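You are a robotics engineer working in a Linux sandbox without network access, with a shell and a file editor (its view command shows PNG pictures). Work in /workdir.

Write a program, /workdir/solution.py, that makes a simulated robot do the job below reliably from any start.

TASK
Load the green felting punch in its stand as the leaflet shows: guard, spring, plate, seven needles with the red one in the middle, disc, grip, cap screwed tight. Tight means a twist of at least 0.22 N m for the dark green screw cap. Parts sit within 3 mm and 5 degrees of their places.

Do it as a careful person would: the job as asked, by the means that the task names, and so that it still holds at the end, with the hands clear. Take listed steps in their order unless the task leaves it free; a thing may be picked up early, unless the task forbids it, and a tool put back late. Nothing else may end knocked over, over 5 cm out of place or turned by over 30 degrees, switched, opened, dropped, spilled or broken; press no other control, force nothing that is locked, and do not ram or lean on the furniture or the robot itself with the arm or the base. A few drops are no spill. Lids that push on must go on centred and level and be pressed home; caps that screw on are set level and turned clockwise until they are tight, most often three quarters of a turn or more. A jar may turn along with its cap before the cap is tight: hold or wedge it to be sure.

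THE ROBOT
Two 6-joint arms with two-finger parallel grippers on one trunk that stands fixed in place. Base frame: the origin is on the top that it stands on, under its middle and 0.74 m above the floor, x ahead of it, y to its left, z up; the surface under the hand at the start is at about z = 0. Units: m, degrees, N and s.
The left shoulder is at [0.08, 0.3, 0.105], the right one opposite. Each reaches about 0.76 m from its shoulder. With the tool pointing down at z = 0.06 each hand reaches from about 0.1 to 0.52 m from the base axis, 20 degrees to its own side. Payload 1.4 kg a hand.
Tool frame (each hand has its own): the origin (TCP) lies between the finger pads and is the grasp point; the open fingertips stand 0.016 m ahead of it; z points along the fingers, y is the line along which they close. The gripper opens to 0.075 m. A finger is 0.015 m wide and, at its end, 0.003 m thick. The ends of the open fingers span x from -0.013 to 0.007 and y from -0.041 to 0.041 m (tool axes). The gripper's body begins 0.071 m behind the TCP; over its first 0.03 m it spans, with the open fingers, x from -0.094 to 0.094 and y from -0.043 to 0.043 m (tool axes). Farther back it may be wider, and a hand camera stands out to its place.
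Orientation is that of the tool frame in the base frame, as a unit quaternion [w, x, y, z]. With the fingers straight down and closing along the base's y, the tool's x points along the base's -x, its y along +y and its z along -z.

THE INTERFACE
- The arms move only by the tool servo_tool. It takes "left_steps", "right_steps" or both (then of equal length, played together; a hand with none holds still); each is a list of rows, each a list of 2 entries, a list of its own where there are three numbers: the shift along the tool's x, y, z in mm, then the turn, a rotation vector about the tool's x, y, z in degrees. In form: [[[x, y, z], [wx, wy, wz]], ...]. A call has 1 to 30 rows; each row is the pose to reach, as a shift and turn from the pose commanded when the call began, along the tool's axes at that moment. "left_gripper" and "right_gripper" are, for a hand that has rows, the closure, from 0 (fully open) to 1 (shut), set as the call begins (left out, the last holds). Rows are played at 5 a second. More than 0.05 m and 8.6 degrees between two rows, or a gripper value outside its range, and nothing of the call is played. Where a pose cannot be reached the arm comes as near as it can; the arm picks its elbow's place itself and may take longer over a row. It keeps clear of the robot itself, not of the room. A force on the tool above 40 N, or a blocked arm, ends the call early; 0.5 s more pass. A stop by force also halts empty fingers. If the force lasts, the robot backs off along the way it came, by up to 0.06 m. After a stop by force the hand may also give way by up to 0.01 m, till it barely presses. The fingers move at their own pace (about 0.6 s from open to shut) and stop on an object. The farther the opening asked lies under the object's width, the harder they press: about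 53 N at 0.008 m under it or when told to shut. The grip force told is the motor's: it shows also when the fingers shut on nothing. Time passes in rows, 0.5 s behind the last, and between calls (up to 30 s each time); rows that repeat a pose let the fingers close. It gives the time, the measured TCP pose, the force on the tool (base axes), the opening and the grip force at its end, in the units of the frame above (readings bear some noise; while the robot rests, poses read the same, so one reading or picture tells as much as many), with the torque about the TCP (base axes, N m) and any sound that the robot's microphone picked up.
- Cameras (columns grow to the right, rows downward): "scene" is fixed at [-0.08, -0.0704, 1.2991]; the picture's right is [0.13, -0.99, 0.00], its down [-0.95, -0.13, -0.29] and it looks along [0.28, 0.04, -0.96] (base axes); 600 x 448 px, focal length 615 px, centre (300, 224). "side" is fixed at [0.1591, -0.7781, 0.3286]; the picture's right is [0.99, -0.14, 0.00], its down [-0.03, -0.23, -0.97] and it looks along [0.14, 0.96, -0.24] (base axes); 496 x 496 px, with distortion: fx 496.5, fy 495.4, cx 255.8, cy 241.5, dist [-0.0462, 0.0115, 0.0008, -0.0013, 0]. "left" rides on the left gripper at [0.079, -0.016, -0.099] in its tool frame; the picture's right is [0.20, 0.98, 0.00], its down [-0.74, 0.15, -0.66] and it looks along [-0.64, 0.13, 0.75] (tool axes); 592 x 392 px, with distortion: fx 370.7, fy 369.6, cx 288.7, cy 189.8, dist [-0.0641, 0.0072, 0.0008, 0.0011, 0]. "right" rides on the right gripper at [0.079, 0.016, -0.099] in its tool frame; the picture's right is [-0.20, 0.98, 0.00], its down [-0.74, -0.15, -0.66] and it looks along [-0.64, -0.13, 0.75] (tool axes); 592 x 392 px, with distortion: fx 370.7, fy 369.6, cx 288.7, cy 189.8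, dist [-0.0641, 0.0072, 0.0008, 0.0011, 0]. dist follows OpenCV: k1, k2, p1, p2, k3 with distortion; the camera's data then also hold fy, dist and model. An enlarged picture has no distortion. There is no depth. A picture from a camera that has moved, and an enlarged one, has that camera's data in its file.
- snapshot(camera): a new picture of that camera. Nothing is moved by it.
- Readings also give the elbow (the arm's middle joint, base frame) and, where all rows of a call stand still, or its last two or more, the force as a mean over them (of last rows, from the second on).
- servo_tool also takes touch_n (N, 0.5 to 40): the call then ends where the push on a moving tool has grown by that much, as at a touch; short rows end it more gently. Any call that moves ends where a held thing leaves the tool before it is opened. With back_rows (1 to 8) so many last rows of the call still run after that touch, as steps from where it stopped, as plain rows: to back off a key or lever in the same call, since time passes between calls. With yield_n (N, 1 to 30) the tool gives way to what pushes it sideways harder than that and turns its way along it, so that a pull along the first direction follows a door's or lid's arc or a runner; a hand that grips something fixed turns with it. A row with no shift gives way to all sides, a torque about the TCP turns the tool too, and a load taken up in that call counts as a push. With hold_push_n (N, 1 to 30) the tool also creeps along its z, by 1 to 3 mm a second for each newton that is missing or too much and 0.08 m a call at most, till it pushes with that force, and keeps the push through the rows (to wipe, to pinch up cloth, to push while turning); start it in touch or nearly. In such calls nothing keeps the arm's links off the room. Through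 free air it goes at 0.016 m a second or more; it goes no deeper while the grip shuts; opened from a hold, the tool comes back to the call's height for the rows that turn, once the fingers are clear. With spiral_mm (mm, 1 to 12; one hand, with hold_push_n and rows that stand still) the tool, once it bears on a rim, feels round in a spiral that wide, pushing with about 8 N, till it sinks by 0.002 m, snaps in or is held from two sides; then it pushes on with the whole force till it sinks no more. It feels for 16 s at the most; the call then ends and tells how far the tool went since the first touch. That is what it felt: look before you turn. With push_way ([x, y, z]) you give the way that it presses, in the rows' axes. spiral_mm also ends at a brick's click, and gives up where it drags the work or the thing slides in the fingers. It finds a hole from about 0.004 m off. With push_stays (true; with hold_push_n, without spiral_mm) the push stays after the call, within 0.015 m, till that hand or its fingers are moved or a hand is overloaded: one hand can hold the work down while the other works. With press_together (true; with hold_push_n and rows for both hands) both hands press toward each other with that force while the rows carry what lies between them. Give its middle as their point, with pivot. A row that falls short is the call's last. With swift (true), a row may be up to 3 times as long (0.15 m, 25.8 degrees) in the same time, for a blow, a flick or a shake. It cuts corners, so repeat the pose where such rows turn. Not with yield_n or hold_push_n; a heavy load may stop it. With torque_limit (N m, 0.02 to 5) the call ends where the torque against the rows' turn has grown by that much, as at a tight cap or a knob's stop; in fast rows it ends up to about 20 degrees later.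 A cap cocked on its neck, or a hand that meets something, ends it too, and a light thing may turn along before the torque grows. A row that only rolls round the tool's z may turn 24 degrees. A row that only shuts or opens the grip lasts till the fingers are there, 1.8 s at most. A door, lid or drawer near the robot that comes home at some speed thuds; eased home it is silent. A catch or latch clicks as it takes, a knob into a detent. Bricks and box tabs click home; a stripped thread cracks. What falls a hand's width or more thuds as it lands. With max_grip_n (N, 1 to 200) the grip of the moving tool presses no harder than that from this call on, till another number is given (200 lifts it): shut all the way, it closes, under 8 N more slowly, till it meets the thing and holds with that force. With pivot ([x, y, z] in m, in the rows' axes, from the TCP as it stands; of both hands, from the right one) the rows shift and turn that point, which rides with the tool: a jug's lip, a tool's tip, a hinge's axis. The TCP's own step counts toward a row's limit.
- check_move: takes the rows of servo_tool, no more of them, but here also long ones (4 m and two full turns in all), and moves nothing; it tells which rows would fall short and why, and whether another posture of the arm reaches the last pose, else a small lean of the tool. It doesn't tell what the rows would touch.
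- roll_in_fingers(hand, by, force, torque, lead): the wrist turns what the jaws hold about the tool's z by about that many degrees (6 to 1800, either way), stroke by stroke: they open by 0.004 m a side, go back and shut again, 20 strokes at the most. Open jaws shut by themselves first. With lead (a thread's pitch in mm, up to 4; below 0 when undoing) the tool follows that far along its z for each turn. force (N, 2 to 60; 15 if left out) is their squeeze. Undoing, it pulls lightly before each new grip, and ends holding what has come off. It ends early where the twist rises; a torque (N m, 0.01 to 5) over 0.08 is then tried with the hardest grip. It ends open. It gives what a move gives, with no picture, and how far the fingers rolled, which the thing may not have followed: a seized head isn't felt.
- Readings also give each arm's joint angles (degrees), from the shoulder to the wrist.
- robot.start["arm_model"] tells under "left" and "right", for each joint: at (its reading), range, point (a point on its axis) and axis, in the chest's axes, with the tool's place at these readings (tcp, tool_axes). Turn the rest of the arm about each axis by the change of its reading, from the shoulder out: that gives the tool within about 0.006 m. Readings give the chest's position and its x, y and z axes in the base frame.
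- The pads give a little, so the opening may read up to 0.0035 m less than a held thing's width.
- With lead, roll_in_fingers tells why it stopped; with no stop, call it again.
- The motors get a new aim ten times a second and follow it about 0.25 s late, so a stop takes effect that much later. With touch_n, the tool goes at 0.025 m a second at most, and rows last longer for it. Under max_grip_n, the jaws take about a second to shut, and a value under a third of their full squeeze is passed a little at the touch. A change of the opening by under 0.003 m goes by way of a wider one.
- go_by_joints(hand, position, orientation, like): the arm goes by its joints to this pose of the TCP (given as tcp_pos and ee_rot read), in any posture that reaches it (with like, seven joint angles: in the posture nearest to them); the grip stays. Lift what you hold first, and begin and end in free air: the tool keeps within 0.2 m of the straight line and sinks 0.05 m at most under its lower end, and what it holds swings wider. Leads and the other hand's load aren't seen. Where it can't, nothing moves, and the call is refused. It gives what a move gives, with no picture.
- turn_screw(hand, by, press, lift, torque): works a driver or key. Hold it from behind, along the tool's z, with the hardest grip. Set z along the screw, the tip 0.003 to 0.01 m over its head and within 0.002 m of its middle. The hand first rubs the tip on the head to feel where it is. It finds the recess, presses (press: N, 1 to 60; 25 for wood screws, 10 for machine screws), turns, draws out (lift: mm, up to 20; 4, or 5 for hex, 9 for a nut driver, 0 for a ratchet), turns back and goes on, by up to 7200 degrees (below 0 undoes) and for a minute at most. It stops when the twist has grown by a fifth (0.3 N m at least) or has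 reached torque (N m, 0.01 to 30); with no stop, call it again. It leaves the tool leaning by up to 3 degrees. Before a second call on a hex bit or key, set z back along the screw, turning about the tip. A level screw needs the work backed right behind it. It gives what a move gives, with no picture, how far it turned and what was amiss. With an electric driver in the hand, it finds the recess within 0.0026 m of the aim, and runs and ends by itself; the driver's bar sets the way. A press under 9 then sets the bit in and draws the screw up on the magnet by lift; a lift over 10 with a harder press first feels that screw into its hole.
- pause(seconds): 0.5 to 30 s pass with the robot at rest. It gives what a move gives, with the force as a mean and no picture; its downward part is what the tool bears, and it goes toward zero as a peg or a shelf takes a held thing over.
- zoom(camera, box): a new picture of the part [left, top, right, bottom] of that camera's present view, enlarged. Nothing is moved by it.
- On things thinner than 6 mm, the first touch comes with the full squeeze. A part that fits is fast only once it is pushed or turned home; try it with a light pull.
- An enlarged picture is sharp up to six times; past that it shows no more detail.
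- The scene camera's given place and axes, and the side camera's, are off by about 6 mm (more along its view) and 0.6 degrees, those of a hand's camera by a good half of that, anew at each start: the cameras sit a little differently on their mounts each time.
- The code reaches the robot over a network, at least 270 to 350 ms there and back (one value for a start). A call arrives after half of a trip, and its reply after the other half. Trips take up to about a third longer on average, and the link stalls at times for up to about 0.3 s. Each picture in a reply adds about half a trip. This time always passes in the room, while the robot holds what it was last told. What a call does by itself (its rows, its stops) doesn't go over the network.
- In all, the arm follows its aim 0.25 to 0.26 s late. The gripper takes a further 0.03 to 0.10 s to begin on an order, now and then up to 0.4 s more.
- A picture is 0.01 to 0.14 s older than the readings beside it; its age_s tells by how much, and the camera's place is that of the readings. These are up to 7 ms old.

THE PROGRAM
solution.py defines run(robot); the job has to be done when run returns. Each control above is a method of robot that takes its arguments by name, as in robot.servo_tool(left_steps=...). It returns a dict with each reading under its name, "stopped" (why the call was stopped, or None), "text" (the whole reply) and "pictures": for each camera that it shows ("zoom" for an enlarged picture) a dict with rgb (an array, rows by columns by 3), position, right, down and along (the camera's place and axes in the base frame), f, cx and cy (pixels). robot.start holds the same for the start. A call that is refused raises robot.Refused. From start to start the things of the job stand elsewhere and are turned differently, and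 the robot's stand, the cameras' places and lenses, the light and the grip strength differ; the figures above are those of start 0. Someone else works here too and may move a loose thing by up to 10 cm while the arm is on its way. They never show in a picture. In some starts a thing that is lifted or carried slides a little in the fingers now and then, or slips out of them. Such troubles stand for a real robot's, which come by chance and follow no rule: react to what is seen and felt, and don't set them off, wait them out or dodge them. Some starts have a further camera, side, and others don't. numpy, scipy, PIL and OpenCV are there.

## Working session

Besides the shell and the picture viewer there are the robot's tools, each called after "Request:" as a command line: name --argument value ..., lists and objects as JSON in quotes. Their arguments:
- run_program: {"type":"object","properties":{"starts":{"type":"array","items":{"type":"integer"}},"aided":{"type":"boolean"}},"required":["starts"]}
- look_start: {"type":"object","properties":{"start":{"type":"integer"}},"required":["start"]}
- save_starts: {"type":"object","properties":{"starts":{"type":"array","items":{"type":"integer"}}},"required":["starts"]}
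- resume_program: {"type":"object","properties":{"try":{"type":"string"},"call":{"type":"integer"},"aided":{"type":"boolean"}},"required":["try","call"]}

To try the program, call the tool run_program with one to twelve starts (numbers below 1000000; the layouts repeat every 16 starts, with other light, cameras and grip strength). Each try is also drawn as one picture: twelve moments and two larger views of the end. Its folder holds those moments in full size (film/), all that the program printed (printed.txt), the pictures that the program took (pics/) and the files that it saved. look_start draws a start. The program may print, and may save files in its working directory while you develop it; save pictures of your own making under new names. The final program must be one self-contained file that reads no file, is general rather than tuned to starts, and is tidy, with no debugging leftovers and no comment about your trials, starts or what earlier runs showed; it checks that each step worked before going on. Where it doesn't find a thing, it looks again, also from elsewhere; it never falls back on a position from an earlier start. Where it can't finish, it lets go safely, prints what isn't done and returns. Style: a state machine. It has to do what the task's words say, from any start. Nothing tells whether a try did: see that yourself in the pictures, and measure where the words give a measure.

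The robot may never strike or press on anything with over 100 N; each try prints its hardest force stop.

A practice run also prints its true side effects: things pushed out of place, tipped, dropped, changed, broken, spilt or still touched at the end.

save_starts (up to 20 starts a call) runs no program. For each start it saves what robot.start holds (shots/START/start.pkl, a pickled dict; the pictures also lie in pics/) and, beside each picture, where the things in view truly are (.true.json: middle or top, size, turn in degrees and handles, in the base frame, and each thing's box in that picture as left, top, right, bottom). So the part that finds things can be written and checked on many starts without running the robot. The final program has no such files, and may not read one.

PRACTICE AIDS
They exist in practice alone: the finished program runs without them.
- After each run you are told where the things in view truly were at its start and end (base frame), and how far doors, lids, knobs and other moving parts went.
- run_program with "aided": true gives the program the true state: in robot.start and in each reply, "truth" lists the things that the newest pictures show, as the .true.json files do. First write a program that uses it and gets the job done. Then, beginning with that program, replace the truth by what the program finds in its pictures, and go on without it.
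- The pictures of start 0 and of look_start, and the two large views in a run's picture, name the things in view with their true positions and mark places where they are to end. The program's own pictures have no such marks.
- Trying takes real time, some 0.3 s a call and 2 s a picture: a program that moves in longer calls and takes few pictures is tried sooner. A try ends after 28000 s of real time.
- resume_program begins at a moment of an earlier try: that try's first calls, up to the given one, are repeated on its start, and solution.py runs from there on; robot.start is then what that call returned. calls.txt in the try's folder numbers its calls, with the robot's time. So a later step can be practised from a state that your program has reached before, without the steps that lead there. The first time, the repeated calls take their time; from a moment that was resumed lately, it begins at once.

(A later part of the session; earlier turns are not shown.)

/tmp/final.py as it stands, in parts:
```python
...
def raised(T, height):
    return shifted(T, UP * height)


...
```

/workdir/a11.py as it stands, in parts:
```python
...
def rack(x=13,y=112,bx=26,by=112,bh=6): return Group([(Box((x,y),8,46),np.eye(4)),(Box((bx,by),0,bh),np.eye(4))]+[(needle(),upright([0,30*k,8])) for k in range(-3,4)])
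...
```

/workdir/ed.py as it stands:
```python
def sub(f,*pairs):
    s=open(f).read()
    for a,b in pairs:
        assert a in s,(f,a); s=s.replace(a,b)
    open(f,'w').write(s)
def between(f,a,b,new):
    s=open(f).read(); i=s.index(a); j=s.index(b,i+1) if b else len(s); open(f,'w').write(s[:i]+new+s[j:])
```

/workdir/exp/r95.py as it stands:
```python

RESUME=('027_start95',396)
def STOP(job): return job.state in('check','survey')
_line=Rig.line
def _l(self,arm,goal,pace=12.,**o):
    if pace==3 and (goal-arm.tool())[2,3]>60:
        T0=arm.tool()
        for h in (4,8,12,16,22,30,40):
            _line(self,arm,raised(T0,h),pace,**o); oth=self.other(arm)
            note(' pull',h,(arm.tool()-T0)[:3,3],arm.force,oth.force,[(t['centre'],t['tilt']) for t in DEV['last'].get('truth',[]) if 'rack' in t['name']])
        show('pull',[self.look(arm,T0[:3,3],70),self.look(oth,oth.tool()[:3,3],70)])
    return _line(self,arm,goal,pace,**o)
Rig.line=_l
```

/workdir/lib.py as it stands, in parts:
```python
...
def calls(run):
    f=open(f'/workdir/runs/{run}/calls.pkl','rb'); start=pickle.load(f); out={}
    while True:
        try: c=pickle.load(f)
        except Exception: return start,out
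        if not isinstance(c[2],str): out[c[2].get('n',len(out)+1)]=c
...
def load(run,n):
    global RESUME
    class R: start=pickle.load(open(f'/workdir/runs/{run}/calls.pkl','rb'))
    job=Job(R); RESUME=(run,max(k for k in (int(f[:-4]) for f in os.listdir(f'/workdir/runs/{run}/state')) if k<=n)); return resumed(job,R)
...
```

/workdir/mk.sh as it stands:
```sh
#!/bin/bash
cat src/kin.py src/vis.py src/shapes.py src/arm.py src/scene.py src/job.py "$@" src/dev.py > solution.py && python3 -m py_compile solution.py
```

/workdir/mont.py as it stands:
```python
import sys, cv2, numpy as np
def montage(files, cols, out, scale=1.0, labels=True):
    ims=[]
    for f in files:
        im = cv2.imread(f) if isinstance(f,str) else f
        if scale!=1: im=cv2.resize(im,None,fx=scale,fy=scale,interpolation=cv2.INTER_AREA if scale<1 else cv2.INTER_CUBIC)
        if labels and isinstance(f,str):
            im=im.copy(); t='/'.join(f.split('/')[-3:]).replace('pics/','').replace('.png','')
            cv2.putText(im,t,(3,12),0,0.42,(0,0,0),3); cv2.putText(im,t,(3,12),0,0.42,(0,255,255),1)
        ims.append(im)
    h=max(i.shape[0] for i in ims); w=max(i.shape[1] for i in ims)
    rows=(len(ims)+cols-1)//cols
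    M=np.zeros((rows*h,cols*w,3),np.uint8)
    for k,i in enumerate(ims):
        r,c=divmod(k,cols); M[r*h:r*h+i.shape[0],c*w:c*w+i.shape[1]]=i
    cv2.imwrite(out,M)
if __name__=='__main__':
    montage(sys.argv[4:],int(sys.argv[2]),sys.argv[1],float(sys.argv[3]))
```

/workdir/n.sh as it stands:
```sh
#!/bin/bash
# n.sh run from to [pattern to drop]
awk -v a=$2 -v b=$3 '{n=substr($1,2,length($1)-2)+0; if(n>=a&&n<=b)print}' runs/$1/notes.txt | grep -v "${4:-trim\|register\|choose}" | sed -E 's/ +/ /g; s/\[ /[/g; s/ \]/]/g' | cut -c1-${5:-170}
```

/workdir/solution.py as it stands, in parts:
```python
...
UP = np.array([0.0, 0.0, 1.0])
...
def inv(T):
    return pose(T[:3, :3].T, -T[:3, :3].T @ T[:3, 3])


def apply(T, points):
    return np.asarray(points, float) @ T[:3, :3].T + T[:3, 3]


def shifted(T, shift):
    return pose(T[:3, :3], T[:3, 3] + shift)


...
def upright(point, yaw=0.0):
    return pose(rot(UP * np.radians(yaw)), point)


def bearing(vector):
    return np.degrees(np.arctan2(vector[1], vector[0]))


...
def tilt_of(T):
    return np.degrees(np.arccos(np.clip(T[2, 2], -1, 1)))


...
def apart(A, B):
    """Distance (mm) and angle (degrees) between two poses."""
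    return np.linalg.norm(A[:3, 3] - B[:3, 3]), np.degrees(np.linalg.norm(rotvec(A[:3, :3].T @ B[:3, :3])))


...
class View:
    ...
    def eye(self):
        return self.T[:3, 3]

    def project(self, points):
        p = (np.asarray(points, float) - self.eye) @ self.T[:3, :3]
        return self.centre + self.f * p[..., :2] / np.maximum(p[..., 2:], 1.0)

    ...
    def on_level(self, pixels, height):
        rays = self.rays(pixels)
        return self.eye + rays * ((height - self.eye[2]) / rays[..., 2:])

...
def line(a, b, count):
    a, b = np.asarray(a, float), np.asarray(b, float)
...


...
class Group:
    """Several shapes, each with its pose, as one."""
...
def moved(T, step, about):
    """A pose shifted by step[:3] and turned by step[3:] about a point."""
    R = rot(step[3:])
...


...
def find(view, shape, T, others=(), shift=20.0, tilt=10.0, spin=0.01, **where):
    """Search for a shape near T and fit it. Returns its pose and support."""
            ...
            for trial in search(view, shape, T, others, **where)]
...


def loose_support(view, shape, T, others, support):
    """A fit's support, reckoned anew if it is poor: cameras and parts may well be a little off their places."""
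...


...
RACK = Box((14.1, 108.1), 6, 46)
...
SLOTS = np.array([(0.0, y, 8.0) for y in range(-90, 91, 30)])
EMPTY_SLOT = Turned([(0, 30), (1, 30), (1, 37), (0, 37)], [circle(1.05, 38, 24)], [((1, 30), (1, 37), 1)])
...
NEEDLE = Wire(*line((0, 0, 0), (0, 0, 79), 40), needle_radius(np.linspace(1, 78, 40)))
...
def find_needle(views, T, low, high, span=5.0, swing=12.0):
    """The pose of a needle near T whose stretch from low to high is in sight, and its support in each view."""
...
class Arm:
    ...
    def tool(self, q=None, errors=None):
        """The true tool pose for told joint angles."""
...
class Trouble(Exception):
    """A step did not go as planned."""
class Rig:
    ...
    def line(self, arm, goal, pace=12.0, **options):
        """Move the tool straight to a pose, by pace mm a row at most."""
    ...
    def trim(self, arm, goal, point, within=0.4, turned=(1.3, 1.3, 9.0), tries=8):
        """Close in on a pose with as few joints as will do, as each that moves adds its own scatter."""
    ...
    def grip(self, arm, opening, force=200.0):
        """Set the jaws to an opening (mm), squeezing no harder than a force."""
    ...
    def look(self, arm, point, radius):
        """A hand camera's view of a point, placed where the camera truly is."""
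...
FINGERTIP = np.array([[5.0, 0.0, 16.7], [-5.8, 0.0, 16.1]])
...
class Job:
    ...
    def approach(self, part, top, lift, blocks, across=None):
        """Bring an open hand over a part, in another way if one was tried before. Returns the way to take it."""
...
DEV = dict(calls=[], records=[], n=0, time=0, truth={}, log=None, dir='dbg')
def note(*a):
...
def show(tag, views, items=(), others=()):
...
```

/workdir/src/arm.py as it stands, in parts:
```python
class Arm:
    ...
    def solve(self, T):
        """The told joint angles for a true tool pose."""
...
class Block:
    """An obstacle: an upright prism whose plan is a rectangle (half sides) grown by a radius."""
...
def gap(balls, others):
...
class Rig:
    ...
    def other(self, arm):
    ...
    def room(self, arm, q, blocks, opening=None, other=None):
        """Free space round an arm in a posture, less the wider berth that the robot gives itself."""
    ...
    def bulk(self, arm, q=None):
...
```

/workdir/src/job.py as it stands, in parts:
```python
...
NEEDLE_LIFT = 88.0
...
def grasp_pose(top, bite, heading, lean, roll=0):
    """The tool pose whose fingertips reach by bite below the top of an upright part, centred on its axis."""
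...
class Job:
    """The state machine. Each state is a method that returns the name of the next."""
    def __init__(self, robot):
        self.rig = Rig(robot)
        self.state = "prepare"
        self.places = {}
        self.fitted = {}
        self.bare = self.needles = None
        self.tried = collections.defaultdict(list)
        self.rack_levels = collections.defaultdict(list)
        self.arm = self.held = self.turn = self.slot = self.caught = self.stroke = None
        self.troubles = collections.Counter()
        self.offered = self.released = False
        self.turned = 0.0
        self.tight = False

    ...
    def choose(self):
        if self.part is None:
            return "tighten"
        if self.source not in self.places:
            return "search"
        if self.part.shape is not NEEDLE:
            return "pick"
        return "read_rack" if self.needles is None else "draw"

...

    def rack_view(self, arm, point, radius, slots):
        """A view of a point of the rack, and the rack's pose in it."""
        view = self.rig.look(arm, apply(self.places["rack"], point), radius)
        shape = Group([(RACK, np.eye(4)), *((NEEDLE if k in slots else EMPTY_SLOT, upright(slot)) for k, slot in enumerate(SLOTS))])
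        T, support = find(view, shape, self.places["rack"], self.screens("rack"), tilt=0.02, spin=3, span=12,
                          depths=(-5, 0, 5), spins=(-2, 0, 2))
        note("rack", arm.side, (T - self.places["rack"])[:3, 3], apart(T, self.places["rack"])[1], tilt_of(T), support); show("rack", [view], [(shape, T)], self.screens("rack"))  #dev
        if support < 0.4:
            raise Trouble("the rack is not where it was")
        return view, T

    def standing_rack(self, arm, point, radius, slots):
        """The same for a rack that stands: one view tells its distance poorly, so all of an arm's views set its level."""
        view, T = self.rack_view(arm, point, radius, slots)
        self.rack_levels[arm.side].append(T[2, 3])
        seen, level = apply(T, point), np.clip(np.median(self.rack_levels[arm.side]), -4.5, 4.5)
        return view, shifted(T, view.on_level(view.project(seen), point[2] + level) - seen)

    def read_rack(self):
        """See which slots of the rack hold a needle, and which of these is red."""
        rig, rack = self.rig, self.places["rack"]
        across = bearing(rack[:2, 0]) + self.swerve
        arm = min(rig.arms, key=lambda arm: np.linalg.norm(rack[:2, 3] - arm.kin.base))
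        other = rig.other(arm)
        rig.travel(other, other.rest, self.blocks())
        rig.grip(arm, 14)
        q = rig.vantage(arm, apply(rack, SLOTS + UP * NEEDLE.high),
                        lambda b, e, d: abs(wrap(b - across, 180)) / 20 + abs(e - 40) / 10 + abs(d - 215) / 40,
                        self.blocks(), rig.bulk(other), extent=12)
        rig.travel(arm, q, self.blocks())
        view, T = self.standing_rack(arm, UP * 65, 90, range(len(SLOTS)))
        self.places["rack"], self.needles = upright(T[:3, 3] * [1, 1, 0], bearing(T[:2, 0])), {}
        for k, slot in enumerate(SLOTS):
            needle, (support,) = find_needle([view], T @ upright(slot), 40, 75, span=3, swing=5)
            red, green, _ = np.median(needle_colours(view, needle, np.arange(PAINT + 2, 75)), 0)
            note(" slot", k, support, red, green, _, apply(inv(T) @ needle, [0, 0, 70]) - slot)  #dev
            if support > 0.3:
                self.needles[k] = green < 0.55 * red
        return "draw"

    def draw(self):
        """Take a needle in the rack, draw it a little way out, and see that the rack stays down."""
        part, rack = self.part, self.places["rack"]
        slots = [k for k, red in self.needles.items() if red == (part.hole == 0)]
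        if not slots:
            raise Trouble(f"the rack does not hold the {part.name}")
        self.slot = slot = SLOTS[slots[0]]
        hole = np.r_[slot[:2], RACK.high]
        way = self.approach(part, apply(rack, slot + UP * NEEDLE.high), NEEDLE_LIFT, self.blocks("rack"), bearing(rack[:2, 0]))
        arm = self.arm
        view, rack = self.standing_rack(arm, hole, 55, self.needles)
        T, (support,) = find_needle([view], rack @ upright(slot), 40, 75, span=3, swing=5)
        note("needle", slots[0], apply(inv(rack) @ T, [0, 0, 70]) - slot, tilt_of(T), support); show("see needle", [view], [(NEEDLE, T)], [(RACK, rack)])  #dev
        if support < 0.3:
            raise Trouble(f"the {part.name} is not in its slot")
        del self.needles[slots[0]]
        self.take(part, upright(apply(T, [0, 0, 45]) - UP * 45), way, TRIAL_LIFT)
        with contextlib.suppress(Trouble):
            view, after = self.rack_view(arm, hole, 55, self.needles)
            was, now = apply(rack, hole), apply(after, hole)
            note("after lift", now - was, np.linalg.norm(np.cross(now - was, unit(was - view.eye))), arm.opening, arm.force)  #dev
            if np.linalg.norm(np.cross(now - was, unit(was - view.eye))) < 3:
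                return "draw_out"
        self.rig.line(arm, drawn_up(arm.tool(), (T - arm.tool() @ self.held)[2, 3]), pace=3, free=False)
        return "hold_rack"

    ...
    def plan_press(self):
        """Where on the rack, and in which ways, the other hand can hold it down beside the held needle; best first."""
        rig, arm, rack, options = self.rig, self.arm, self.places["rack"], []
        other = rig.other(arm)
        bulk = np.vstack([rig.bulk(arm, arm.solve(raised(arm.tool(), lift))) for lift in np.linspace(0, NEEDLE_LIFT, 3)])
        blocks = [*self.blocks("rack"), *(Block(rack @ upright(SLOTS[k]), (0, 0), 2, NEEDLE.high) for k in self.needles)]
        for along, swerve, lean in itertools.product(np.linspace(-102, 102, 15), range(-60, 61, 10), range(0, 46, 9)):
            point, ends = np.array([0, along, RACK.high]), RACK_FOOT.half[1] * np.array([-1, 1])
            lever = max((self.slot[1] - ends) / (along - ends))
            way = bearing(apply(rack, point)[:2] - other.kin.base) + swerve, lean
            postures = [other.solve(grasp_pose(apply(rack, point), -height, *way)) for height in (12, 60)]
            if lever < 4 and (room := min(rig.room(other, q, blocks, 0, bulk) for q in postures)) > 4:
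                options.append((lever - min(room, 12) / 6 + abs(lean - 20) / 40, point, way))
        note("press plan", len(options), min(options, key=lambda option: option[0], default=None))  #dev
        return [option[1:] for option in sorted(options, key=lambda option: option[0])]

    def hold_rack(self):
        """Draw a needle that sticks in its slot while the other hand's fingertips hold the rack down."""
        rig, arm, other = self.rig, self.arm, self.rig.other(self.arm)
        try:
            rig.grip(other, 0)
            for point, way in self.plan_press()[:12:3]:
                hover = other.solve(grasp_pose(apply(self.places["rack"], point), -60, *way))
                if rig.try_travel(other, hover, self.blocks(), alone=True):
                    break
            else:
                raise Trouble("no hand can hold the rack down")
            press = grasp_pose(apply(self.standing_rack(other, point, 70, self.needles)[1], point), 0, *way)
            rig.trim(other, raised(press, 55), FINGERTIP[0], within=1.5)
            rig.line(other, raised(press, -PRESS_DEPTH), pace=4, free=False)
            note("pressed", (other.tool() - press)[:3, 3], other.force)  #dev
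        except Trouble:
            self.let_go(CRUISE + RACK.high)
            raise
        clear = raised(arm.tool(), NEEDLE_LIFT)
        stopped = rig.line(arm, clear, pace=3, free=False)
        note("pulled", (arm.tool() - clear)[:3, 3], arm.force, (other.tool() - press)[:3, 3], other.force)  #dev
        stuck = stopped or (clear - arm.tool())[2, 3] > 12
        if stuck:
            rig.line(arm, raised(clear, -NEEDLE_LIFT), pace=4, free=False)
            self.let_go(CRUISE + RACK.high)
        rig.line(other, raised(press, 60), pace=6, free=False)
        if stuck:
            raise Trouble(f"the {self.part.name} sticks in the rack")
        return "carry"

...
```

```bash
cd /workdir && ./n.sh 028_start95 0 999 trim 170; tail -12 runs/028_start95/calls.txt | cut -c1-150; python3 - <<'E'
from lib import *
s,C=calls('028_start95')
for n in C:
    if C[n][0]=='check_move': print(n,C[n][2]['text'][:200])
E
```

```text
[396] STATE draw needle 4 t 0
[396] grasp plan needle 4 2.97 left (10, 25, 0)
[402] rack left [-2.23 0.48 -0.67] 0.18 0.0 0.56
[402] needle 4 [0. 0.03 69.75] 0.4 0.7
[405] at grasp [-0.1 0.44 -0.41] [0.35 0.12 0.7]
[406] gripped 0.8
[408] rack left [-4.45 6.93 6.89] 1.23 0.0 0.43
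[408] after lift [-4.01 5.87 8.88] 8.21 0.8 [-0.2 0.6 -5.6]
[409] STATE hold_rack needle 4 t 586.1
[410] press plan 10 (np.float64(1.2716826538768982), array([0. , -58.29, 46.]), (np.float64(95.38386087320134), 45))
[414] rack right [-10.44 -2. 1.] 4.25 0.0 0.28
[416] TROUBLE hold_rack the rack is not where it was
[416] STATE recover needle 4 t 600.0
[417] STATE survey needle 4 t 601.3
[417] real 35.13 cpu 3.25
406 580.6 s servo_tool
407 583.1 s servo_tool
408 583.4 s zoom
409 586.1 s servo_tool
410 587.4 s servo_tool
411 589.3 s check_move
412 594.7 s servo_tool
413 595.7 s go_by_joints
414 596.1 s zoom
415 597.8 s servo_tool
416 600.0 s servo_tool
417 601.3 s servo_tool
398 every row is in reach
401 every row is in reach
411 every row is in reach
```

```bash
cd /workdir && python3 - <<'E'
import ed
ed.between('src/job.py','    def rack_view(','    def standing_rack','''    def rack_view(self, arm, point, radius):
        """A view of a point of the rack, and the rack's pose in it."""
        view, screens = self.rig.look(arm, apply(self.places["rack"], point), radius), self.screens("rack")
        slots = [(NEEDLE if k in self.needles else EMPTY_SLOT, upright(slot)) for k, slot in enumerate(SLOTS)]
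        shape = Group([(RACK, np.eye(4)), *slots])
        T, support = find(view, shape, self.places["rack"], screens, tilt=0.02, spin=5, span=14, depths=(-5, 0, 5),
                          spins=range(-8, 9, 2))
        support = loose_support(view, shape, T, screens, support)
        note("rack", arm.side, (T - self.places["rack"])[:3, 3], apart(T, self.places["rack"])[1], tilt_of(T), support); show("rack", [view], [(shape, T)], self.screens("rack"))  #dev
        if support < 0.38:
            raise Trouble("the rack is not where it was")
        return view, T

''')
ed.between('src/job.py','    def standing_rack','    def read_rack','''    def standing_rack(self, arm, point, radius):
        """The same for a rack that stands: one view tells its distance poorly, so all of an arm's views set its level."""
        view, T = self.rack_view(arm, point, radius)
        self.rack_levels[arm.side].append(T[2, 3])
        seen, level = apply(T, point), np.clip(np.median(self.rack_levels[arm.side]), -4.5, 4.5)
        T = shifted(T, view.on_level(view.project(seen), point[2] + level) - seen)
        self.places["rack"] = upright(T[:3, 3] * [1, 1, 0], bearing(T[:2, 0]))
        return view, T

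''')
ed.sub('src/job.py',
('''        view, T = self.standing_rack(arm, UP * 65, 90, range(len(SLOTS)))
        self.places["rack"], self.needles = upright(T[:3, 3] * [1, 1, 0], bearing(T[:2, 0])), {}
''','''        view, T = self.standing_rack(arm, UP * 65, 90)
        self.needles, self.rack_read = {}, True
'''),
('hole, 55, self.needles)','hole, 55)'),('point, 70, self.needles)','point, 70)'),
('        self.bare = self.needles = None\n','        self.bare = None\n        self.needles = dict.fromkeys(range(len(SLOTS)))\n        self.rack_read = False\n'),
('        self.needles = None\n','        self.rack_read = False\n'),
('"read_rack" if self.needles is None else "draw"','"draw" if self.rack_read else "read_rack"'),
('''            rig.grip(other, 0)
''','''            self.standing_rack(arm, np.r_[self.slot[:2], RACK.high], 70)
            rig.grip(other, 0)
'''))
E
./mk.sh && cat exp/r95.py >> solution.py
```

```text
(no output)
```

Request:
resume_program --try "027_start95" --call 396 --aided true

```text
start 95: the program ran to its end; ended at 608 s after 26 calls; force stops 0; side effects: none; picture: runs/029_start95/film.png
truly, at the start (base frame, m): clear guard tube middle [0.232, 0.155, 0.018], turned 91.0 degrees; guard spring middle [0.241, 0.059, 0.012], turned -105.0 degrees; white needle plate middle [0.301, 0.255, 0.013], turned 123.0 degrees; red topped needle middle [0.373, 0.06, 0.047], turned 17.0 degrees; yellow topped needle middle [0.381, 0.031, 0.047], turned 17.0 degrees; yellow topped needle middle [0.39, 0.002, 0.047], turned 17.0 degrees; yellow topped needle middle [0.338, 0.175, 0.047], turned 17.0 degrees; yellow topped needle middle [0.347, 0.146, 0.047], turned 17.0 degrees; yellow topped needle middle [0.355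, 0.117, 0.047], turned 17.0 degrees; yellow topped needle middle [0.364, 0.089, 0.047], turned 17.0 degrees; black pressure disc middle [0.141, -0.16, 0.007], turned 1.0 degrees; orange grip ring middle [0.376, -0.166, 0.01], turned 60.0 degrees; dark green screw cap middle [0.162, -0.067, 0.022], turned 57.0 degrees; folded teal t-shirt middle [0.293, -0.424, 0.03], turned -89.0 degrees; folded teal t-shirt middle [0.299, -0.419, 0.01], turned -91.0 degrees; mended teal t-shirt middle [0.549, -0.417, 0.033], its own corners (two of the hem, then the upper outer ends) [[0.451, -0.443, 0.002], [0.542, -0.455, 0.002], [0.622, -0.484, 0.003], [0.508, -0.348, 0.003]], the middle of its top edge [0.651, -0.383, 0.009], 22% lying open
truly, at the end (base frame, m): white needle plate middle [0.264, -0.079, 0.093], turned 90.0 degrees; yellow topped needle middle [0.319, 0.178, 0.047], turned 30.0 degrees; yellow topped needle middle [0.333, 0.151, 0.047], turned 29.0 degrees; yellow topped needle middle [0.344, 0.125, 0.048], turned 3.0 degrees; black pressure disc middle [0.141, -0.16, 0.007], turned 1.0 degrees; orange grip ring middle [0.376, -0.166, 0.01], turned 60.0 degrees; dark green screw cap middle [0.162, -0.067, 0.022], turned 57.0 degrees; beech needle rack middle [0.358, 0.098, 0.023], turned -63.0 degrees; punch leaflet middle [0.54, -0.068, 0.133], turned -88.0 degrees; green punch barrel middle [0.265, -0.08, 0.07], turned -90.0 degrees
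Not done: needle 4, needle 5, needle 6, disc, grip, cap, tightening the cap
```

```bash
cd /workdir && ./n.sh 029_start95 0 999 trim 170
```

```text
[396] STATE draw needle 4 t 0
[396] grasp plan needle 4 2.97 left (10, 25, 0)
[402] rack left [-2.23 0.24 -0.44] 0.14 0.0 0.56
[402] needle 4 [0. 0.03 69.75] 0.4 0.71
[406] at grasp [0.4 -0.11 1.13] [0.68 0.57 2.72]
[407] gripped 1.1
[409] rack left [-2.84 5.07 7.15] 0.69 0.0 0.46
[409] after lift [-3.18 4.95 9.14] 7.65 1.1 [-0.2 0.8 -6.5]
[410] STATE hold_rack needle 4 t 587.5
[411] rack left [-0.02 5.58 -2.63] 8.13 0.0 0.71
[412] press plan 6 (np.float64(1.8315244999420857), array([0. , -58.29, 46.]), (np.float64(105.63501940984548), 45))
[416] rack right [-2.87 -1.11 -1.42] 0.09 0.0 0.6
[418] STOP ['right hand out of reach, approached as far as the arm can: row 2 (row 2: the arm would meet the other arm; short by 0.018 m and 3.0 degrees)']
[421] TROUBLE hold_rack the right arm was stopped: out of reach
[421] STATE recover needle 4 t 606.7
[422] STATE survey needle 4 t 608.0
[422] real 44.86 cpu 3.67
```

```bash
cd /workdir && sed -n 50,200p lib.py | head -40; cat > an_press.py <<'E'
from lib import *
class R: pass
run,n=sys.argv[1],int(sys.argv[2]); k=int(sys.argv[3])
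r=R(); r.start=pickle.load(open(f'runs/{run}/calls.pkl','rb')); job=Job(r)
d=pickle.load(open(f'runs/{run}/state/{n}.pkl','rb')); job.__dict__.update(d['job'])
for a,x in zip(job.rig.arms,d['arms']): a.__dict__.update(x)
rig=job.rig; arm,other=rig.arms; rack=job.places['rack']; slot=SLOTS[k]; top=apply(rack,slot+UP*79); print(rack[:3,3],bearing(rack[:2,0]),job.needles)
blocks=[*job.blocks("rack"), *(Block(rack @ upright(SLOTS[k]), (0, 0), 2, NEEDLE.high) for k in job.needles)]
P=[]
arm.opening=other.opening=1
for along,swerve,lean in itertools.product(np.linspace(-102,102,15),range(-90,91,10),range(0,61,10)):
    point=np.array([0,along,46]); way=bearing(apply(rack,point)[:2]-other.kin.base)+swerve,lean
    ps=[other.solve(grasp_pose(apply(rack,point),-h,*way)) for h in (12,60)]
    if min(rig.room(other,q,blocks,0,rig.bulk(arm,arm.rest)) for q in ps)>4:
        ends=np.array([-112,112]); P.append((max((slot[1]-ends)/(along-ends)),along,way,np.vstack([rig.bulk(other,q) for q in ps[:1]])))
print(len(P))
for heading,lean in itertools.product(range(-70,51,15),(10,25,40)):
    ps=[arm.solve(raised(grasp_pose(top,9,heading,lean),h)) for h in (0,45,88)]
    if min(rig.room(arm,q,job.blocks('rack'),14,rig.bulk(other,other.rest)) for q in ps)<0: continue
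    B=np.vstack([rig.bulk(arm,q) for q in ps]); G=[(p[0],round(p[1]),np.round(p[2]),round(gap(B,p[3]))) for p in P]
    print(heading,lean,*[[round(g[0],1),*g[1:]] for m in (25,45) for g in [min([g for g in G if g[3]>m],key=lambda g:g[0]-g[3]/1e3,default=(99,))]])
E
python3 an_press.py 027_start95 396 4; python3 an_press.py 027_start102 276 2
```

```text
        for p in s: cv2.circle(im,f(p),2,C[k%6],-1)
        if lines and len(s): cv2.polylines(im,[np.array([f(p) for p in s])],False,C[k%6])
    cv2.putText(im,title,(40,14),0,.45,(0,0,0)); cv2.rectangle(im,(0,0),(size[0]-1,size[1]-1),(0,0,0)); return im
def shown(run,n,C=None,R=None,tag=''):
    C=C or calls(run)[1]; R=R or recs(run); r=[r for r in R if r['kind']=='show' and r['n']==n and tag in r['tag']][0]; vs=[]
    for k,T in enumerate(r['views']):
        v=View(pic(C[n-len(r['views'])+1+k])); v.T=T; vs.append(v)
    return vs,r['poses']
def vws(x):
    vs=[View(p) for p in x['pics']]
    for v,T in zip(vs,x['T']): v.T=T
    return vs
def tru(x,name): return next((t for t in x['truth'] or [] if t['name']==NAMES[name]),{})
def load(run,n):
    global RESUME
    class R: start=pickle.load(open(f'/workdir/runs/{run}/calls.pkl','rb'))
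    job=Job(R); RESUME=(run,max(k for k in (int(f[:-4]) for f in os.listdir(f'/workdir/runs/{run}/state')) if k<=n)); return resumed(job,R)
def true_xy(s):
    tr={t['name']:t for k in (s%16,s%16+16) for f in glob.glob(f'/workdir/shots/{k}/pics/*.true.json') for t in json.load(open(f))['things']}
    p={k:np.array(tr[v]['centre'][:2])*1000 for k,v in NAMES.items() if v in tr}; p.setdefault('barrel',np.array([265,19.] if s%16==1 else [215,-30.])); return p
[370.23  88.55  -0.  ] 18.669008705982712 {4: np.False_, 5: np.False_, 6: np.False_}
545
-70 10 [np.float64(2.1), -44, array([107.,  60.]), 29] [np.float64(3.6), -73, array([104.,  60.]), 56]
-70 25 [np.float64(1.5), -15, array([110.,  60.]), 34] [np.float64(1.7), -29, array([108.,  60.]), 47]
-70 40 [np.float64(1.3), 0, array([91., 60.]), 31] [np.float64(1.7), -29, array([98., 60.]), 58]
-55 10 [np.float64(2.6), -58, array([105.,  60.]), 40] [np.float64(3.6), -73, array([104.,  60.]), 54]
-55 25 [np.float64(1.5), -15, array([110.,  60.]), 29] [np.float64(2.1), -44, array([107.,  60.]), 55]
-55 40 [np.float64(1.3), 0, array([91., 60.]), 31] [np.float64(1.7), -29, array([98., 60.]), 58]
-40 10 [np.float64(2.1), -44, array([87., 60.]), 26] [np.float64(3.6), -73, array([94., 60.]), 54]
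-40 25 [np.float64(1.7), -29, array([108.,  60.]), 38] [np.float64(2.1), -44, array([107.,  60.]), 52]
-40 40 [np.float64(1.3), 0, array([101.,  60.]), 31] [np.float64(1.7), -29, array([108.,  60.]), 58]
-25 10 [np.float64(2.1), -44, array([87., 60.]), 37] [np.float64(2.6), -58, array([85., 60.]), 50]
-25 25 [np.float64(1.7), -29, array([88., 60.]), 37] [np.float64(2.1), -44, array([97., 60.]), 51]
-25 40 [np.float64(1.3), 0, array([111.,  60.]), 31] [np.float64(1.7), -29, array([108.,  60.]), 58]
-10 10 [np.float64(1.7), -29, array([88., 60.]), 34] [np.float64(2.1), -44, array([87., 60.]), 49]
-10 25 [np.float64(1.5), -15, array([90., 60.]), 29] [np.float64(2.1), -44, array([87., 60.]), 55]
-10 40 [np.float64(1.3), 0, array([111.,  60.]), 29] [np.float64(1.7), -29, array([108.,  60.]), 55]
5 10 [np.float64(1.5), -15, array([100.,  60.]), 30] [np.float64(2.1), -44, array([97., 60.]), 58]
5 25 [np.float64(1.5), -15, array([100.,  60.]), 32] [np.float64(1.7), -29, array([98., 60.]), 46]
5 40 [np.float64(1.5), -15, array([110.,  60.]), 38] [np.float64(1.7), -29, array([108.,  60.]), 52]
20 25 [np.float64(1.5), -15, array([110.,  60.]), 31] [np.float64(2.1), -44, array([107.,  60.]), 59]
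20 40 [np.float64(1.5), -15, array([110.,  60.]), 31] [np.float64(2.1), -44, array([107.,  60.]), 59]
35 25 [np.float64(1.7), -29, array([108.,  60.]), 38] [np.float64(2.1), -44, array([107.,  60.]), 52]
35 40 [np.float64(1.7), -29, array([108.,  60.]), 29] [np.float64(3.6), -73, array([104.,  60.]), 50]
[250.99 196.61  -0.  ] -11.856951282681996 {0: np.False_, 1: np.False_, 2: np.True_, 3: np.False_, 4: np.False_, 5: np.False_, 6: np.False_}
60
-70 10 [99] [99]
-70 25 [np.float64(8.2), -102, array([47., 60.]), 41] [99]
-70 40 [np.float64(2.1), -73, array([128.,  60.]), 39] [np.float64(8.2), -102, array([47., 60.]), 59]
-55 10 [np.float64(8.2), -102, array([37., 60.]), 40] [99]
-55 25 [np.float64(8.2), -102, array([47., 60.]), 47] [np.float64(8.2), -102, array([47., 60.]), 47]
-55 40 [np.float64(2.1), -73, array([128.,  60.]), 39] [np.float64(8.2), -102, array([47., 60.]), 55]
-40 10 [np.float64(8.2), -102, array([47., 60.]), 49] [np.float64(8.2), -102, array([47., 60.]), 49]
-40 25 [np.float64(8.2), -102, array([47., 60.]), 49] [np.float64(8.2), -102, array([47., 60.]), 49]
-40 40 [np.float64(2.1), -73, array([128.,  60.]), 39] [np.float64(8.2), -102, array([47., 60.]), 53]
-25 10 [np.float64(8.2), -102, array([47., 60.]), 47] [np.float64(8.2), -102, array([47., 60.]), 47]
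-25 25 [np.float64(8.2), -102, array([47., 60.]), 46] [np.float64(8.2), -102, array([47., 60.]), 46]
-25 40 [np.float64(2.1), -73, array([128.,  60.]), 37] [99]
-10 10 [np.float64(8.2), -102, array([47., 60.]), 48] [np.float64(8.2), -102, array([47., 60.]), 48]
-10 25 [np.float64(8.2), -102, array([47., 60.]), 38] [99]
-10 40 [np.float64(2.1), -73, array([128.,  60.]), 32] [99]
5 10 [np.float64(8.2), -102, array([47., 60.]), 29] [99]
5 25 [np.float64(8.2), -102, array([47., 60.]), 34] [99]
5 40 [np.float64(2.1), -73, array([128.,  60.]), 28] [99]
20 10 [np.float64(8.2), -102, array([107.,  50.]), 28] [99]
20 25 [99] [99]
20 40 [99] [99]
```

```bash
cd /workdir && python3 - <<'E'
import ed
ed.sub('src/job.py',('range(-60, 61, 10), range(0, 46, 9))','range(-60, 61, 10), range(20, 61, 10))'),
("for lift in np.linspace(0, NEEDLE_LIFT, 3)])\n","for lift in np.linspace(0, NEEDLE_LIFT, 3)]) + [0, 0, 0, 25]\n"))
E
./mk.sh && cat exp/r95.py >> solution.py
```

```text
(no output)
```

Request:
resume_program --try "027_start95" --call 396 --aided true

```text
start 95: the program ran to its end; ended at 706 s after 83 calls; force stops 0; side effects: none; picture: runs/030_start95/film.png
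truly, at the start (base frame, m): clear guard tube middle [0.232, 0.155, 0.018], turned 91.0 degrees; guard spring middle [0.241, 0.059, 0.012], turned -105.0 degrees; white needle plate middle [0.301, 0.255, 0.013], turned 123.0 degrees; red topped needle middle [0.373, 0.06, 0.047], turned 17.0 degrees; yellow topped needle middle [0.381, 0.031, 0.047], turned 17.0 degrees; yellow topped needle middle [0.39, 0.002, 0.047], turned 17.0 degrees; yellow topped needle middle [0.338, 0.175, 0.047], turned 17.0 degrees; yellow topped needle middle [0.347, 0.146, 0.047], turned 17.0 degrees; yellow topped needle middle [0.355, 0.117, 0.047], turned 17.0 degrees; yellow topped needle middle [0.364, 0.089, 0.047], turned 17.0 degrees; black pressure disc middle [0.141, -0.16, 0.007], turned 1.0 degrees; orange grip ring middle [0.376, -0.166, 0.01], turned 60.0 degrees; dark green screw cap middle [0.162, -0.067, 0.022], turned 57.0 degrees; folded teal t-shirt middle [0.293, -0.424, 0.03], turned -89.0 degrees; folded teal t-shirt middle [0.299, -0.419, 0.01], turned -91.0 degrees; mended teal t-shirt middle [0.549, -0.417, 0.033], its own corners (two of the hem, then the upper outer ends) [[0.451, -0.443, 0.002], [0.542, -0.455, 0.002], [0.622, -0.484, 0.003], [0.508, -0.348, 0.003]], the middle of its top edge [0.651, -0.383, 0.009], 22% lying open
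truly, at the end (base frame, m): white needle plate middle [0.264, -0.08, 0.093], turned 88.0 degrees; yellow topped needle middle [0.078, 0.143, 0.048], turned 2.0 degrees; yellow topped needle middle [0.077, 0.113, 0.048], turned 1.0 degrees; yellow topped needle middle [0.073, 0.083, 0.049], turned -87.0 degrees; black pressure disc middle [0.141, -0.16, 0.007], turned 1.0 degrees; orange grip ring middle [0.376, -0.166, 0.01], turned 60.0 degrees; dark green screw cap middle [0.162, -0.067, 0.022], turned 57.0 degrees; folded teal t-shirt middle [0.293, -0.424, 0.03], turned -89.0 degrees; folded teal t-shirt middle [0.299, -0.419, 0.01], turned -91.0 degrees; mended teal t-shirt middle [0.549, -0.417, 0.033], its own corners (two of the hem, then the upper outer ends) [[0.451, -0.443, 0.002], [0.542, -0.455, 0.002], [0.622, -0.484, 0.003], [0.508, -0.348, 0.003]], the middle of its top edge [0.651, -0.383, 0.009], 22% lying open; green punch barrel middle [0.265, -0.08, 0.07], turned -90.0 degrees
Not done: needle 4, needle 5, needle 6, disc, grip, cap, tightening the cap
```

```bash
cd /workdir && ./n.sh 030_start95 0 999 trim 170
```

```text
[396] STATE draw needle 4 t 0
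[396] grasp plan needle 4 2.97 left (10, 25, 0)
[402] rack left [-2.23 0.24 -0.44] 0.14 0.0 0.56
[402] needle 4 [0. 0.03 69.75] 0.4 0.71
[405] at grasp [0.27 -0.05 -0.01] [0.43 0.17 -0.21]
[406] gripped 0.8
[408] rack left [-4.16 5.79 7.8] 2.02 0.0 0.49
[408] after lift [-5.16 5.44 9.79] 8.06 0.8 [-0.3 0.7 -5.7]
[409] STATE hold_rack needle 4 t 586.2
[410] rack left [-1.32 5.45 -2.31] 9.24 0.0 0.7
[411] press plan 11 (np.float64(1.5723987050852088), array([0. , -43.71, 46.]), (np.float64(107.31093441481146), 60))
[415] rack right [-4.37 1.9 -2.51] 0.09 0.0 0.54
[418] pressed [7.1 8.52 -1.01] [1.7 0.6 6.4]
[419] pull 4 [-0.09 -0.34 1.33] [-2.7 1.5 -8.2] [0.9 0.5 7.2] [([0.357, 0.098, 0.024], 0)]
[420] pull 8 [-0.93 -0.16 4.21] [-1.5 1.9 -7.7] [0.2 0.6 7.1] [([0.355, 0.099, 0.026], 1)]
[421] pull 12 [-2.25 0.58 6.13] [-1.4 1.9 -9.9] [0.9 0. 6.7] [([0.354, 0.1, 0.027], 2)]
[422] pull 16 [-4.1 1.97 9.24] [-2.4 2. -9.4] [-0.2 0. 7.1] [([0.351, 0.103, 0.029], 3)]
[423] pull 22 [-6.63 4.27 13.82] [-4.6 2.9 -9.5] [0.3 0.4 7.6] [([0.348, 0.107, 0.033], 5)]
[424] pull 30 [-6.4 4.43 24.15] [-0.5 1.5 -5.5] [-0.3 -1.3 2.7] [([0.34, 0.104, 0.044], 4)]
[425] pull 40 [-4.4 3.1 36.23] [-1.2 1.2 -6.2] [-0.9 -0.4 1.9] [([0.341, 0.101, 0.056], 3)]
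[428] pulled [-6.77 6.66 -7.75] [-4.4 4.8 -7.7] [4.28 1.06 -19.36] [0.3 -0.3 2.4]
[429] STATE carry needle 4 t 632.8
[429] place room 12.02
[439] STATE insert needle 4 t 650.0
[440] register left [2. 10.62 -3.72] 0.09
[440] TROUBLE insert the left camera does not find the barrel
[440] STATE recover needle 4 t 650.0
[440] STATE carry needle 4 t 650.0
[440] place room 12.02
[449] STATE insert needle 4 t 660.8
[450] register left [4.83 2.51 -0.15] 0.11
[450] TROUBLE insert the left camera does not find the barrel
[450] STATE recover needle 4 t 660.8
[450] STATE carry needle 4 t 660.8
[450] place room 12.02
[456] STATE insert needle 4 t 668.2
[457] register left [-2.58 2.43 -1.47] 0.12
[457] TROUBLE insert the left camera does not find the barrel
[457] STATE recover needle 4 t 668.2
[457] STATE carry needle 4 t 668.2
[457] place room 12.02
[466] STATE insert needle 4 t 678.9
[467] register left [3.59 -5.42 2.69] 0.1
[467] TROUBLE insert the left camera does not find the barrel
[467] STATE recover needle 4 t 678.9
[467] STATE set_down needle 4 t 678.9
[467] set down [np.float64(80.0), np.float64(80.0), 0]
[473] STATE clear needle 4 t 693.5
[479] real 300.08 cpu 7.01
```

```bash
cd /workdir && cat > an_bite.py <<'E'
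from lib import *
B=[]
for d in sorted(glob.glob('runs/02[457]*')):
    row=[]
    for n in sorted(int(f[:-4]) for f in os.listdir(d+'/state')):
        s=pickle.load(open(f'{d}/state/{n}.pkl','rb')); j=s['job']
        if j['state']=='check' and 3<=len(j['fitted'])<10:
            H=j['held']; top=apply(H,UP*79); u=-H[:3,2]
            L=(16.4-top[2])/u[2]; x=(top+u*L)[0]; row.append((L,x,top[1],np.degrees(u[1])))
    if row:
        row=np.array(row); B+=list(row); print(d[5:],row[:,0].round(1),row[:,1].round(0),row[:,2].mean().round(1),row[:,3].mean().round(1))
B=np.array(B); print(B.mean(0),B.std(0),np.percentile(B,[1,99],axis=0))
E
python3 an_bite.py
```

```text
024_start52 [5.6 4.3 7.  5.6 6.8 7.4 3.4] [-0. -2. -1.  1.  2.  1. -1.] -0.1 0.3
024_start58 [5.1 4.6 5.9 7.4 6.8 5.3 4.7] [-1. -3. -0.  2.  1. -1. -1.] -0.1 0.2
024_start60 [4.4 6.  5.6 6.5 5.1 3.9 3.7] [-1. -2. -2.  1. -1. -2. -2.] -0.1 0.0
024_start61 [6.4 8.2 6.4 6.9 6.8 6.4 5.6] [-1. -1. -1. -1. -1. -2. -1.] -0.0 -0.2
024_start62 [5.  5.7 6.2 7.2 6.8 6.8 5.9] [-0.  0.  2.  1.  0. -0. -1.] -0.1 0.1
024_start63 [9.3 6.7 6.7 3.5 6.8 5.6 6.9] [ 2. -2.  1. -1. -0.  0.  0.] 0.0 -0.1
024_start64 [5.8 7.5 7.3 6.4 7.8 5.5 5.4] [-0.  1. -0. -1.  2. -1. -0.] -0.1 -0.0
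024_start65 [6.4 8.6 6.9 7.6 5.8 7.4 5.6] [-0.  0.  0. -1. -0. -1. -1.] 0.2 -0.5
024_start66 [9.1 6.8 8.5 5.5 4.7 5.  6.3] [ 0. -1.  1. -0. -1. -1. -0.] -0.0 0.1
024_start67 [10.7  6.1  6.2  7.8  5.7  4.8  7.1] [ 3.  0. -0.  1.  0. -1. -1.] -0.0 -0.0
024_start70 [7.5 8.2 7.5 7.8 7.6 7.2 5.5] [-1.  2.  2.  2. -0. -1. -1.] -0.1 0.0
024_start71 [6.9 9.8 7.5 5.4 6.5 6.8 7.6] [ 1.  1.  1. -1. -1.  0. -0.] -0.2 0.2
025_start72 [5.4 7.1 8.1 5.4 6.3 8.3 7.1] [ 0.  1.  1. -1.  0. -0. -0.] -0.1 -0.0
025_start73 [6.8 9.2 7.1 6.5 6.9 6.5 6. ] [-2. -1. -1. -1. -1. -1. -2.] 0.2 -0.3
025_start74 [4.8 7.2 6.2 7.7 6.4 3.9 2.4] [-2.  1. -1.  2.  3. -2. -3.] -0.1 0.3
025_start75 [9.9 7.  7.5 7.9 8.2 7.1 8. ] [ 2.  1. -1. -1.  1. -1.  2.] 0.1 -0.2
025_start76 [8.2 5.9 8.1 7.3 5.8 3.7 5.1] [ 2. -0.  2.  2.  0. -2. -2.] -0.1 0.0
025_start77 [7.3 8.4 7.2 6.9 5.6 4.3 4.3] [-1.  3. -1.  0. -1. -1. -1.] 0.1 -0.3
025_start78 [8.8 7.  5.  8.7 8.1 8.6 8.8] [ 0.  2. -4.  2.  0.  2.  2.] -0.0 0.0
025_start79 [7.2 7.1 6.6 6.7 9.6 6.3 5.3] [-2. -1.  0. -2.  2.  1. -0.] -0.1 0.1
025_start81 [5.8 8.1 7.6 6.7 7.9 9.3 8.6] [-2. -1. -0. -1. -1. -1.  2.] 0.2 -0.3
025_start84 [6.2 0.9 4.8 6.3 8.8 7.5 8.5] [-1. -4. -2. -2.  2.  2.  3.] -0.1 0.2
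025_start85 [8.3 7.8 7.6 4.8 7.  8.4 5.6] [ 2. -0. -0.  0. -0. -1. -1.] -0.1 0.2
027_start102 [6.3 7.5 8.2 9.1 6.9 8.4 7.1] [ 0. -0.  1.  2.  1.  1.  1.] -0.2 0.1
027_start118 [6.6 6.8 7.1 5.8 6.  8.3 5.5] [-1.  0. -1. -2. -1. -2. -2.] -0.0 -0.1
027_start86 [7.  8.4 9.8 6.5 6.2 6.2 6.7] [-1.  3.  1. -1. -1. -2. -1.] 0.0 -0.1
027_start87 [6.9 8.  7.4 4.6 7.6 7.  6.9] [-1.  1.  1. -1. -1. -0.  2.] -0.1 0.1
027_start88 [6.3 7.1 5.2 6.  4.7 8.7 6.8] [-0.  0. -0. -1. -1.  3. -1.] -0.1 -0.0
027_start89 [5.9 6.3 8.4 8.9 6.8 6.5 5.1] [-2. -1.  0.  0. -1. -2. -4.] 0.1 -0.3
027_start90 [ 6.6  6.4  7.8  7.3 12.  10.2  7.3] [-0.  0. -0.  2.  3.  2.  0.] -0.1 0.3
027_start91 [7.3 7.7 5.8 5.8 6.4 5.2 4.8] [ 1.  2.  1. -2.  1. -1. -2.] -0.0 -0.1
027_start92 [7.5 9.7 6.8 6.3 6.  5.2 5.2] [-0.  3.  2.  1. -0. -0. -1.] -0.1 0.1
027_start94 [6.4 5.9 5.3 7.  6.9 7.2 4.8] [-1. -0. -1.  1. -2. -0. -0.] -0.1 0.1
027_start95 [6.6 6.4 8.4 4. ] [ 0. -0.  1. -2.] -0.1 0.2
[ 6.71 -0.14 -0.04 -0.01] [1.47 1.37 0.16 0.31] [[ 3.44 -3.61 -0.34 -0.88]
 [10.09  2.71  0.4   0.7 ]]
```

```bash
cd /workdir && cat > exp/unwedge.py <<'E'

RESUME=('027_start95',396); K=4
def _tr():
    tr=DEV['last'].get('truth') or []; r=[t for t in tr if 'rack' in t['name']][0]
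    T=upright(np.array(r['centre'])*[1000,1000,0],r['yaw']+90); p=apply(T,SLOTS[K])
    t=min((t for t in tr if 'topped' in t['name']),key=lambda t:np.linalg.norm(np.array(t['centre'][:2])*1000-p[:2]))
    return np.r_[np.array(r['centre'])*1000,r['yaw'],r['tilt']],np.r_[t['yaw'],t['tilt'],t['foot_top_z'][0]*1000]
def _draw(self):
    part, rack, rig = self.part, self.places["rack"], self.rig
    slot=SLOTS[K]; hole=np.r_[slot[:2],46]
    way = self.approach(part, apply(rack,slot+UP*79), NEEDLE_LIFT, self.blocks("rack"), bearing(rack[:2, 0])); arm = self.arm
    del self.needles[K]
    def go(tag,bite,roll=0,off=0):
        rack=self.places['rack']; way=(round(bearing(rack[:2,0]))-10,25); rig.grip(arm,16)
        rig.line(arm,raised(arm.tool(),max(0,115-arm.tool()[2,3])+.1)); rig.line(arm,grasp_pose(apply(rack,slot+UP*79),-20,*way))
        view, rack = self.standing_rack(arm, hole, 55)
        T,_=find_needle([view], rack @ upright(slot), 40, 75, span=4, swing=5); show('h '+tag,[rig.look(arm,apply(rack,hole),10)])
        note('BEFORE',tag,apply(inv(rack)@T,UP*38)-hole,np.degrees((inv(rack)@T)[1,2]),*_tr())
        top=apply(T,UP*45)+UP*34; f=np.r_[np.cos(np.radians(way[0])),np.sin(np.radians(way[0])),0]; l=np.cross(UP,f)
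        G=moved(grasp_pose(top,bite,*way),np.r_[l*off,f*np.radians(roll)],top-UP*bite/2)
        rig.line(arm,raised(G,bite+5),pace=6); rig.line(arm,G,pace=4,free=False); rig.trim(arm,G,FINGERTIP[0],.8,(1.5,1.5,9),tries=4); return G,f,l,top
    def test(tag):
        go('test '+tag,9); rig.grip(arm,0,25); T0=arm.tool(); r0=_tr()[0]; rig.line(arm,raised(T0,9),pace=3); r,n=_tr(); jam=r[2]-r0[2]>.9
        note('TEST',tag,'JAM' if jam else 'FREE',r-r0,n); rig.line(arm,T0,pace=3,free=False); rig.grip(arm,16)
        if not jam: raise Trouble('free')
    for bite,roll,off in PLAN:
        tag=f'{bite} {roll} {off}'; go(tag,bite,roll,off); rig.grip(arm,0,200); note('shut',*_tr(),arm.opening,arm.force); test(tag)
Job.draw=_draw; Job.recover=lambda s:None
PLAN=[(28,0,-3),(28,0,-5),(20,4,0),(20,-4,0),(28,-4,-4),(28,4,-4),(20,7,0),(20,-7,0)]
E
./mk.sh && cat exp/unwedge.py >> solution.py
```

```text
(no output)
```

Request:
resume_program --try "027_start95" --call 396 --aided true

```text
start 95: the program ran to its end; ended at 819 s after 164 calls; force stops 0; side effects: none; picture: runs/031_start95/film.png
truly, at the start (base frame, m): clear guard tube middle [0.232, 0.155, 0.018], turned 91.0 degrees; guard spring middle [0.241, 0.059, 0.012], turned -105.0 degrees; white needle plate middle [0.301, 0.255, 0.013], turned 123.0 degrees; red topped needle middle [0.373, 0.06, 0.047], turned 17.0 degrees; yellow topped needle middle [0.381, 0.031, 0.047], turned 17.0 degrees; yellow topped needle middle [0.39, 0.002, 0.047], turned 17.0 degrees; yellow topped needle middle [0.338, 0.175, 0.047], turned 17.0 degrees; yellow topped needle middle [0.347, 0.146, 0.047], turned 17.0 degrees; yellow topped needle middle [0.355, 0.117, 0.047], turned 17.0 degrees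; yellow topped needle middle [0.364, 0.089, 0.047], turned 17.0 degrees; black pressure disc middle [0.141, -0.16, 0.007], turned 1.0 degrees; orange grip ring middle [0.376, -0.166, 0.01], turned 60.0 degrees; dark green screw cap middle [0.162, -0.067, 0.022], turned 57.0 degrees; folded teal t-shirt middle [0.293, -0.424, 0.03], turned -89.0 degrees; folded teal t-shirt middle [0.299, -0.419, 0.01], turned -91.0 degrees; mended teal t-shirt middle [0.549, -0.417, 0.033], its own corners (two of the hem, then the upper outer ends) [[0.451, -0.443, 0.002], [0.542, -0.455, 0.002], [0.622, -0.484, 0.003], [0.508, -0.348, 0.003]], the middle of its top edge [0.651, -0.383, 0.009], 22% lying open
truly, at the end (base frame, m): white needle plate middle [0.264, -0.079, 0.093], turned 90.0 degrees; yellow topped needle middle [0.325, 0.178, 0.048], turned 36.0 degrees; yellow topped needle middle [0.338, 0.151, 0.048], turned 27.0 degrees; yellow topped needle middle [0.35, 0.125, 0.048], turned 11.0 degrees; black pressure disc middle [0.141, -0.16, 0.007], turned 1.0 degrees; orange grip ring middle [0.376, -0.166, 0.01], turned 60.0 degrees; dark green screw cap middle [0.162, -0.067, 0.022], turned 57.0 degrees; beech needle rack middle [0.364, 0.097, 0.023], turned -64.0 degrees; green punch barrel middle [0.265, -0.08, 0.07], turned -90.0 degrees; folded teal t-shirt middle [0.293, -0.424, 0.03], turned -89.0 degrees; folded teal t-shirt middle [0.299, -0.419, 0.01], turned -91.0 degrees; punch leaflet middle [0.54, -0.068, 0.133], turned -88.0 degrees; mended teal t-shirt middle [0.549, -0.417, 0.033], its own corners (two of the hem, then the upper outer ends) [[0.451, -0.443, 0.002], [0.542, -0.455, 0.002], [0.622, -0.484, 0.003], [0.508, -0.348, 0.003]], the middle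 of its top edge [0.651, -0.383, 0.009], 22% lying open
Not done: needle 4, needle 5, needle 6, disc, grip, cap, tightening the cap
```

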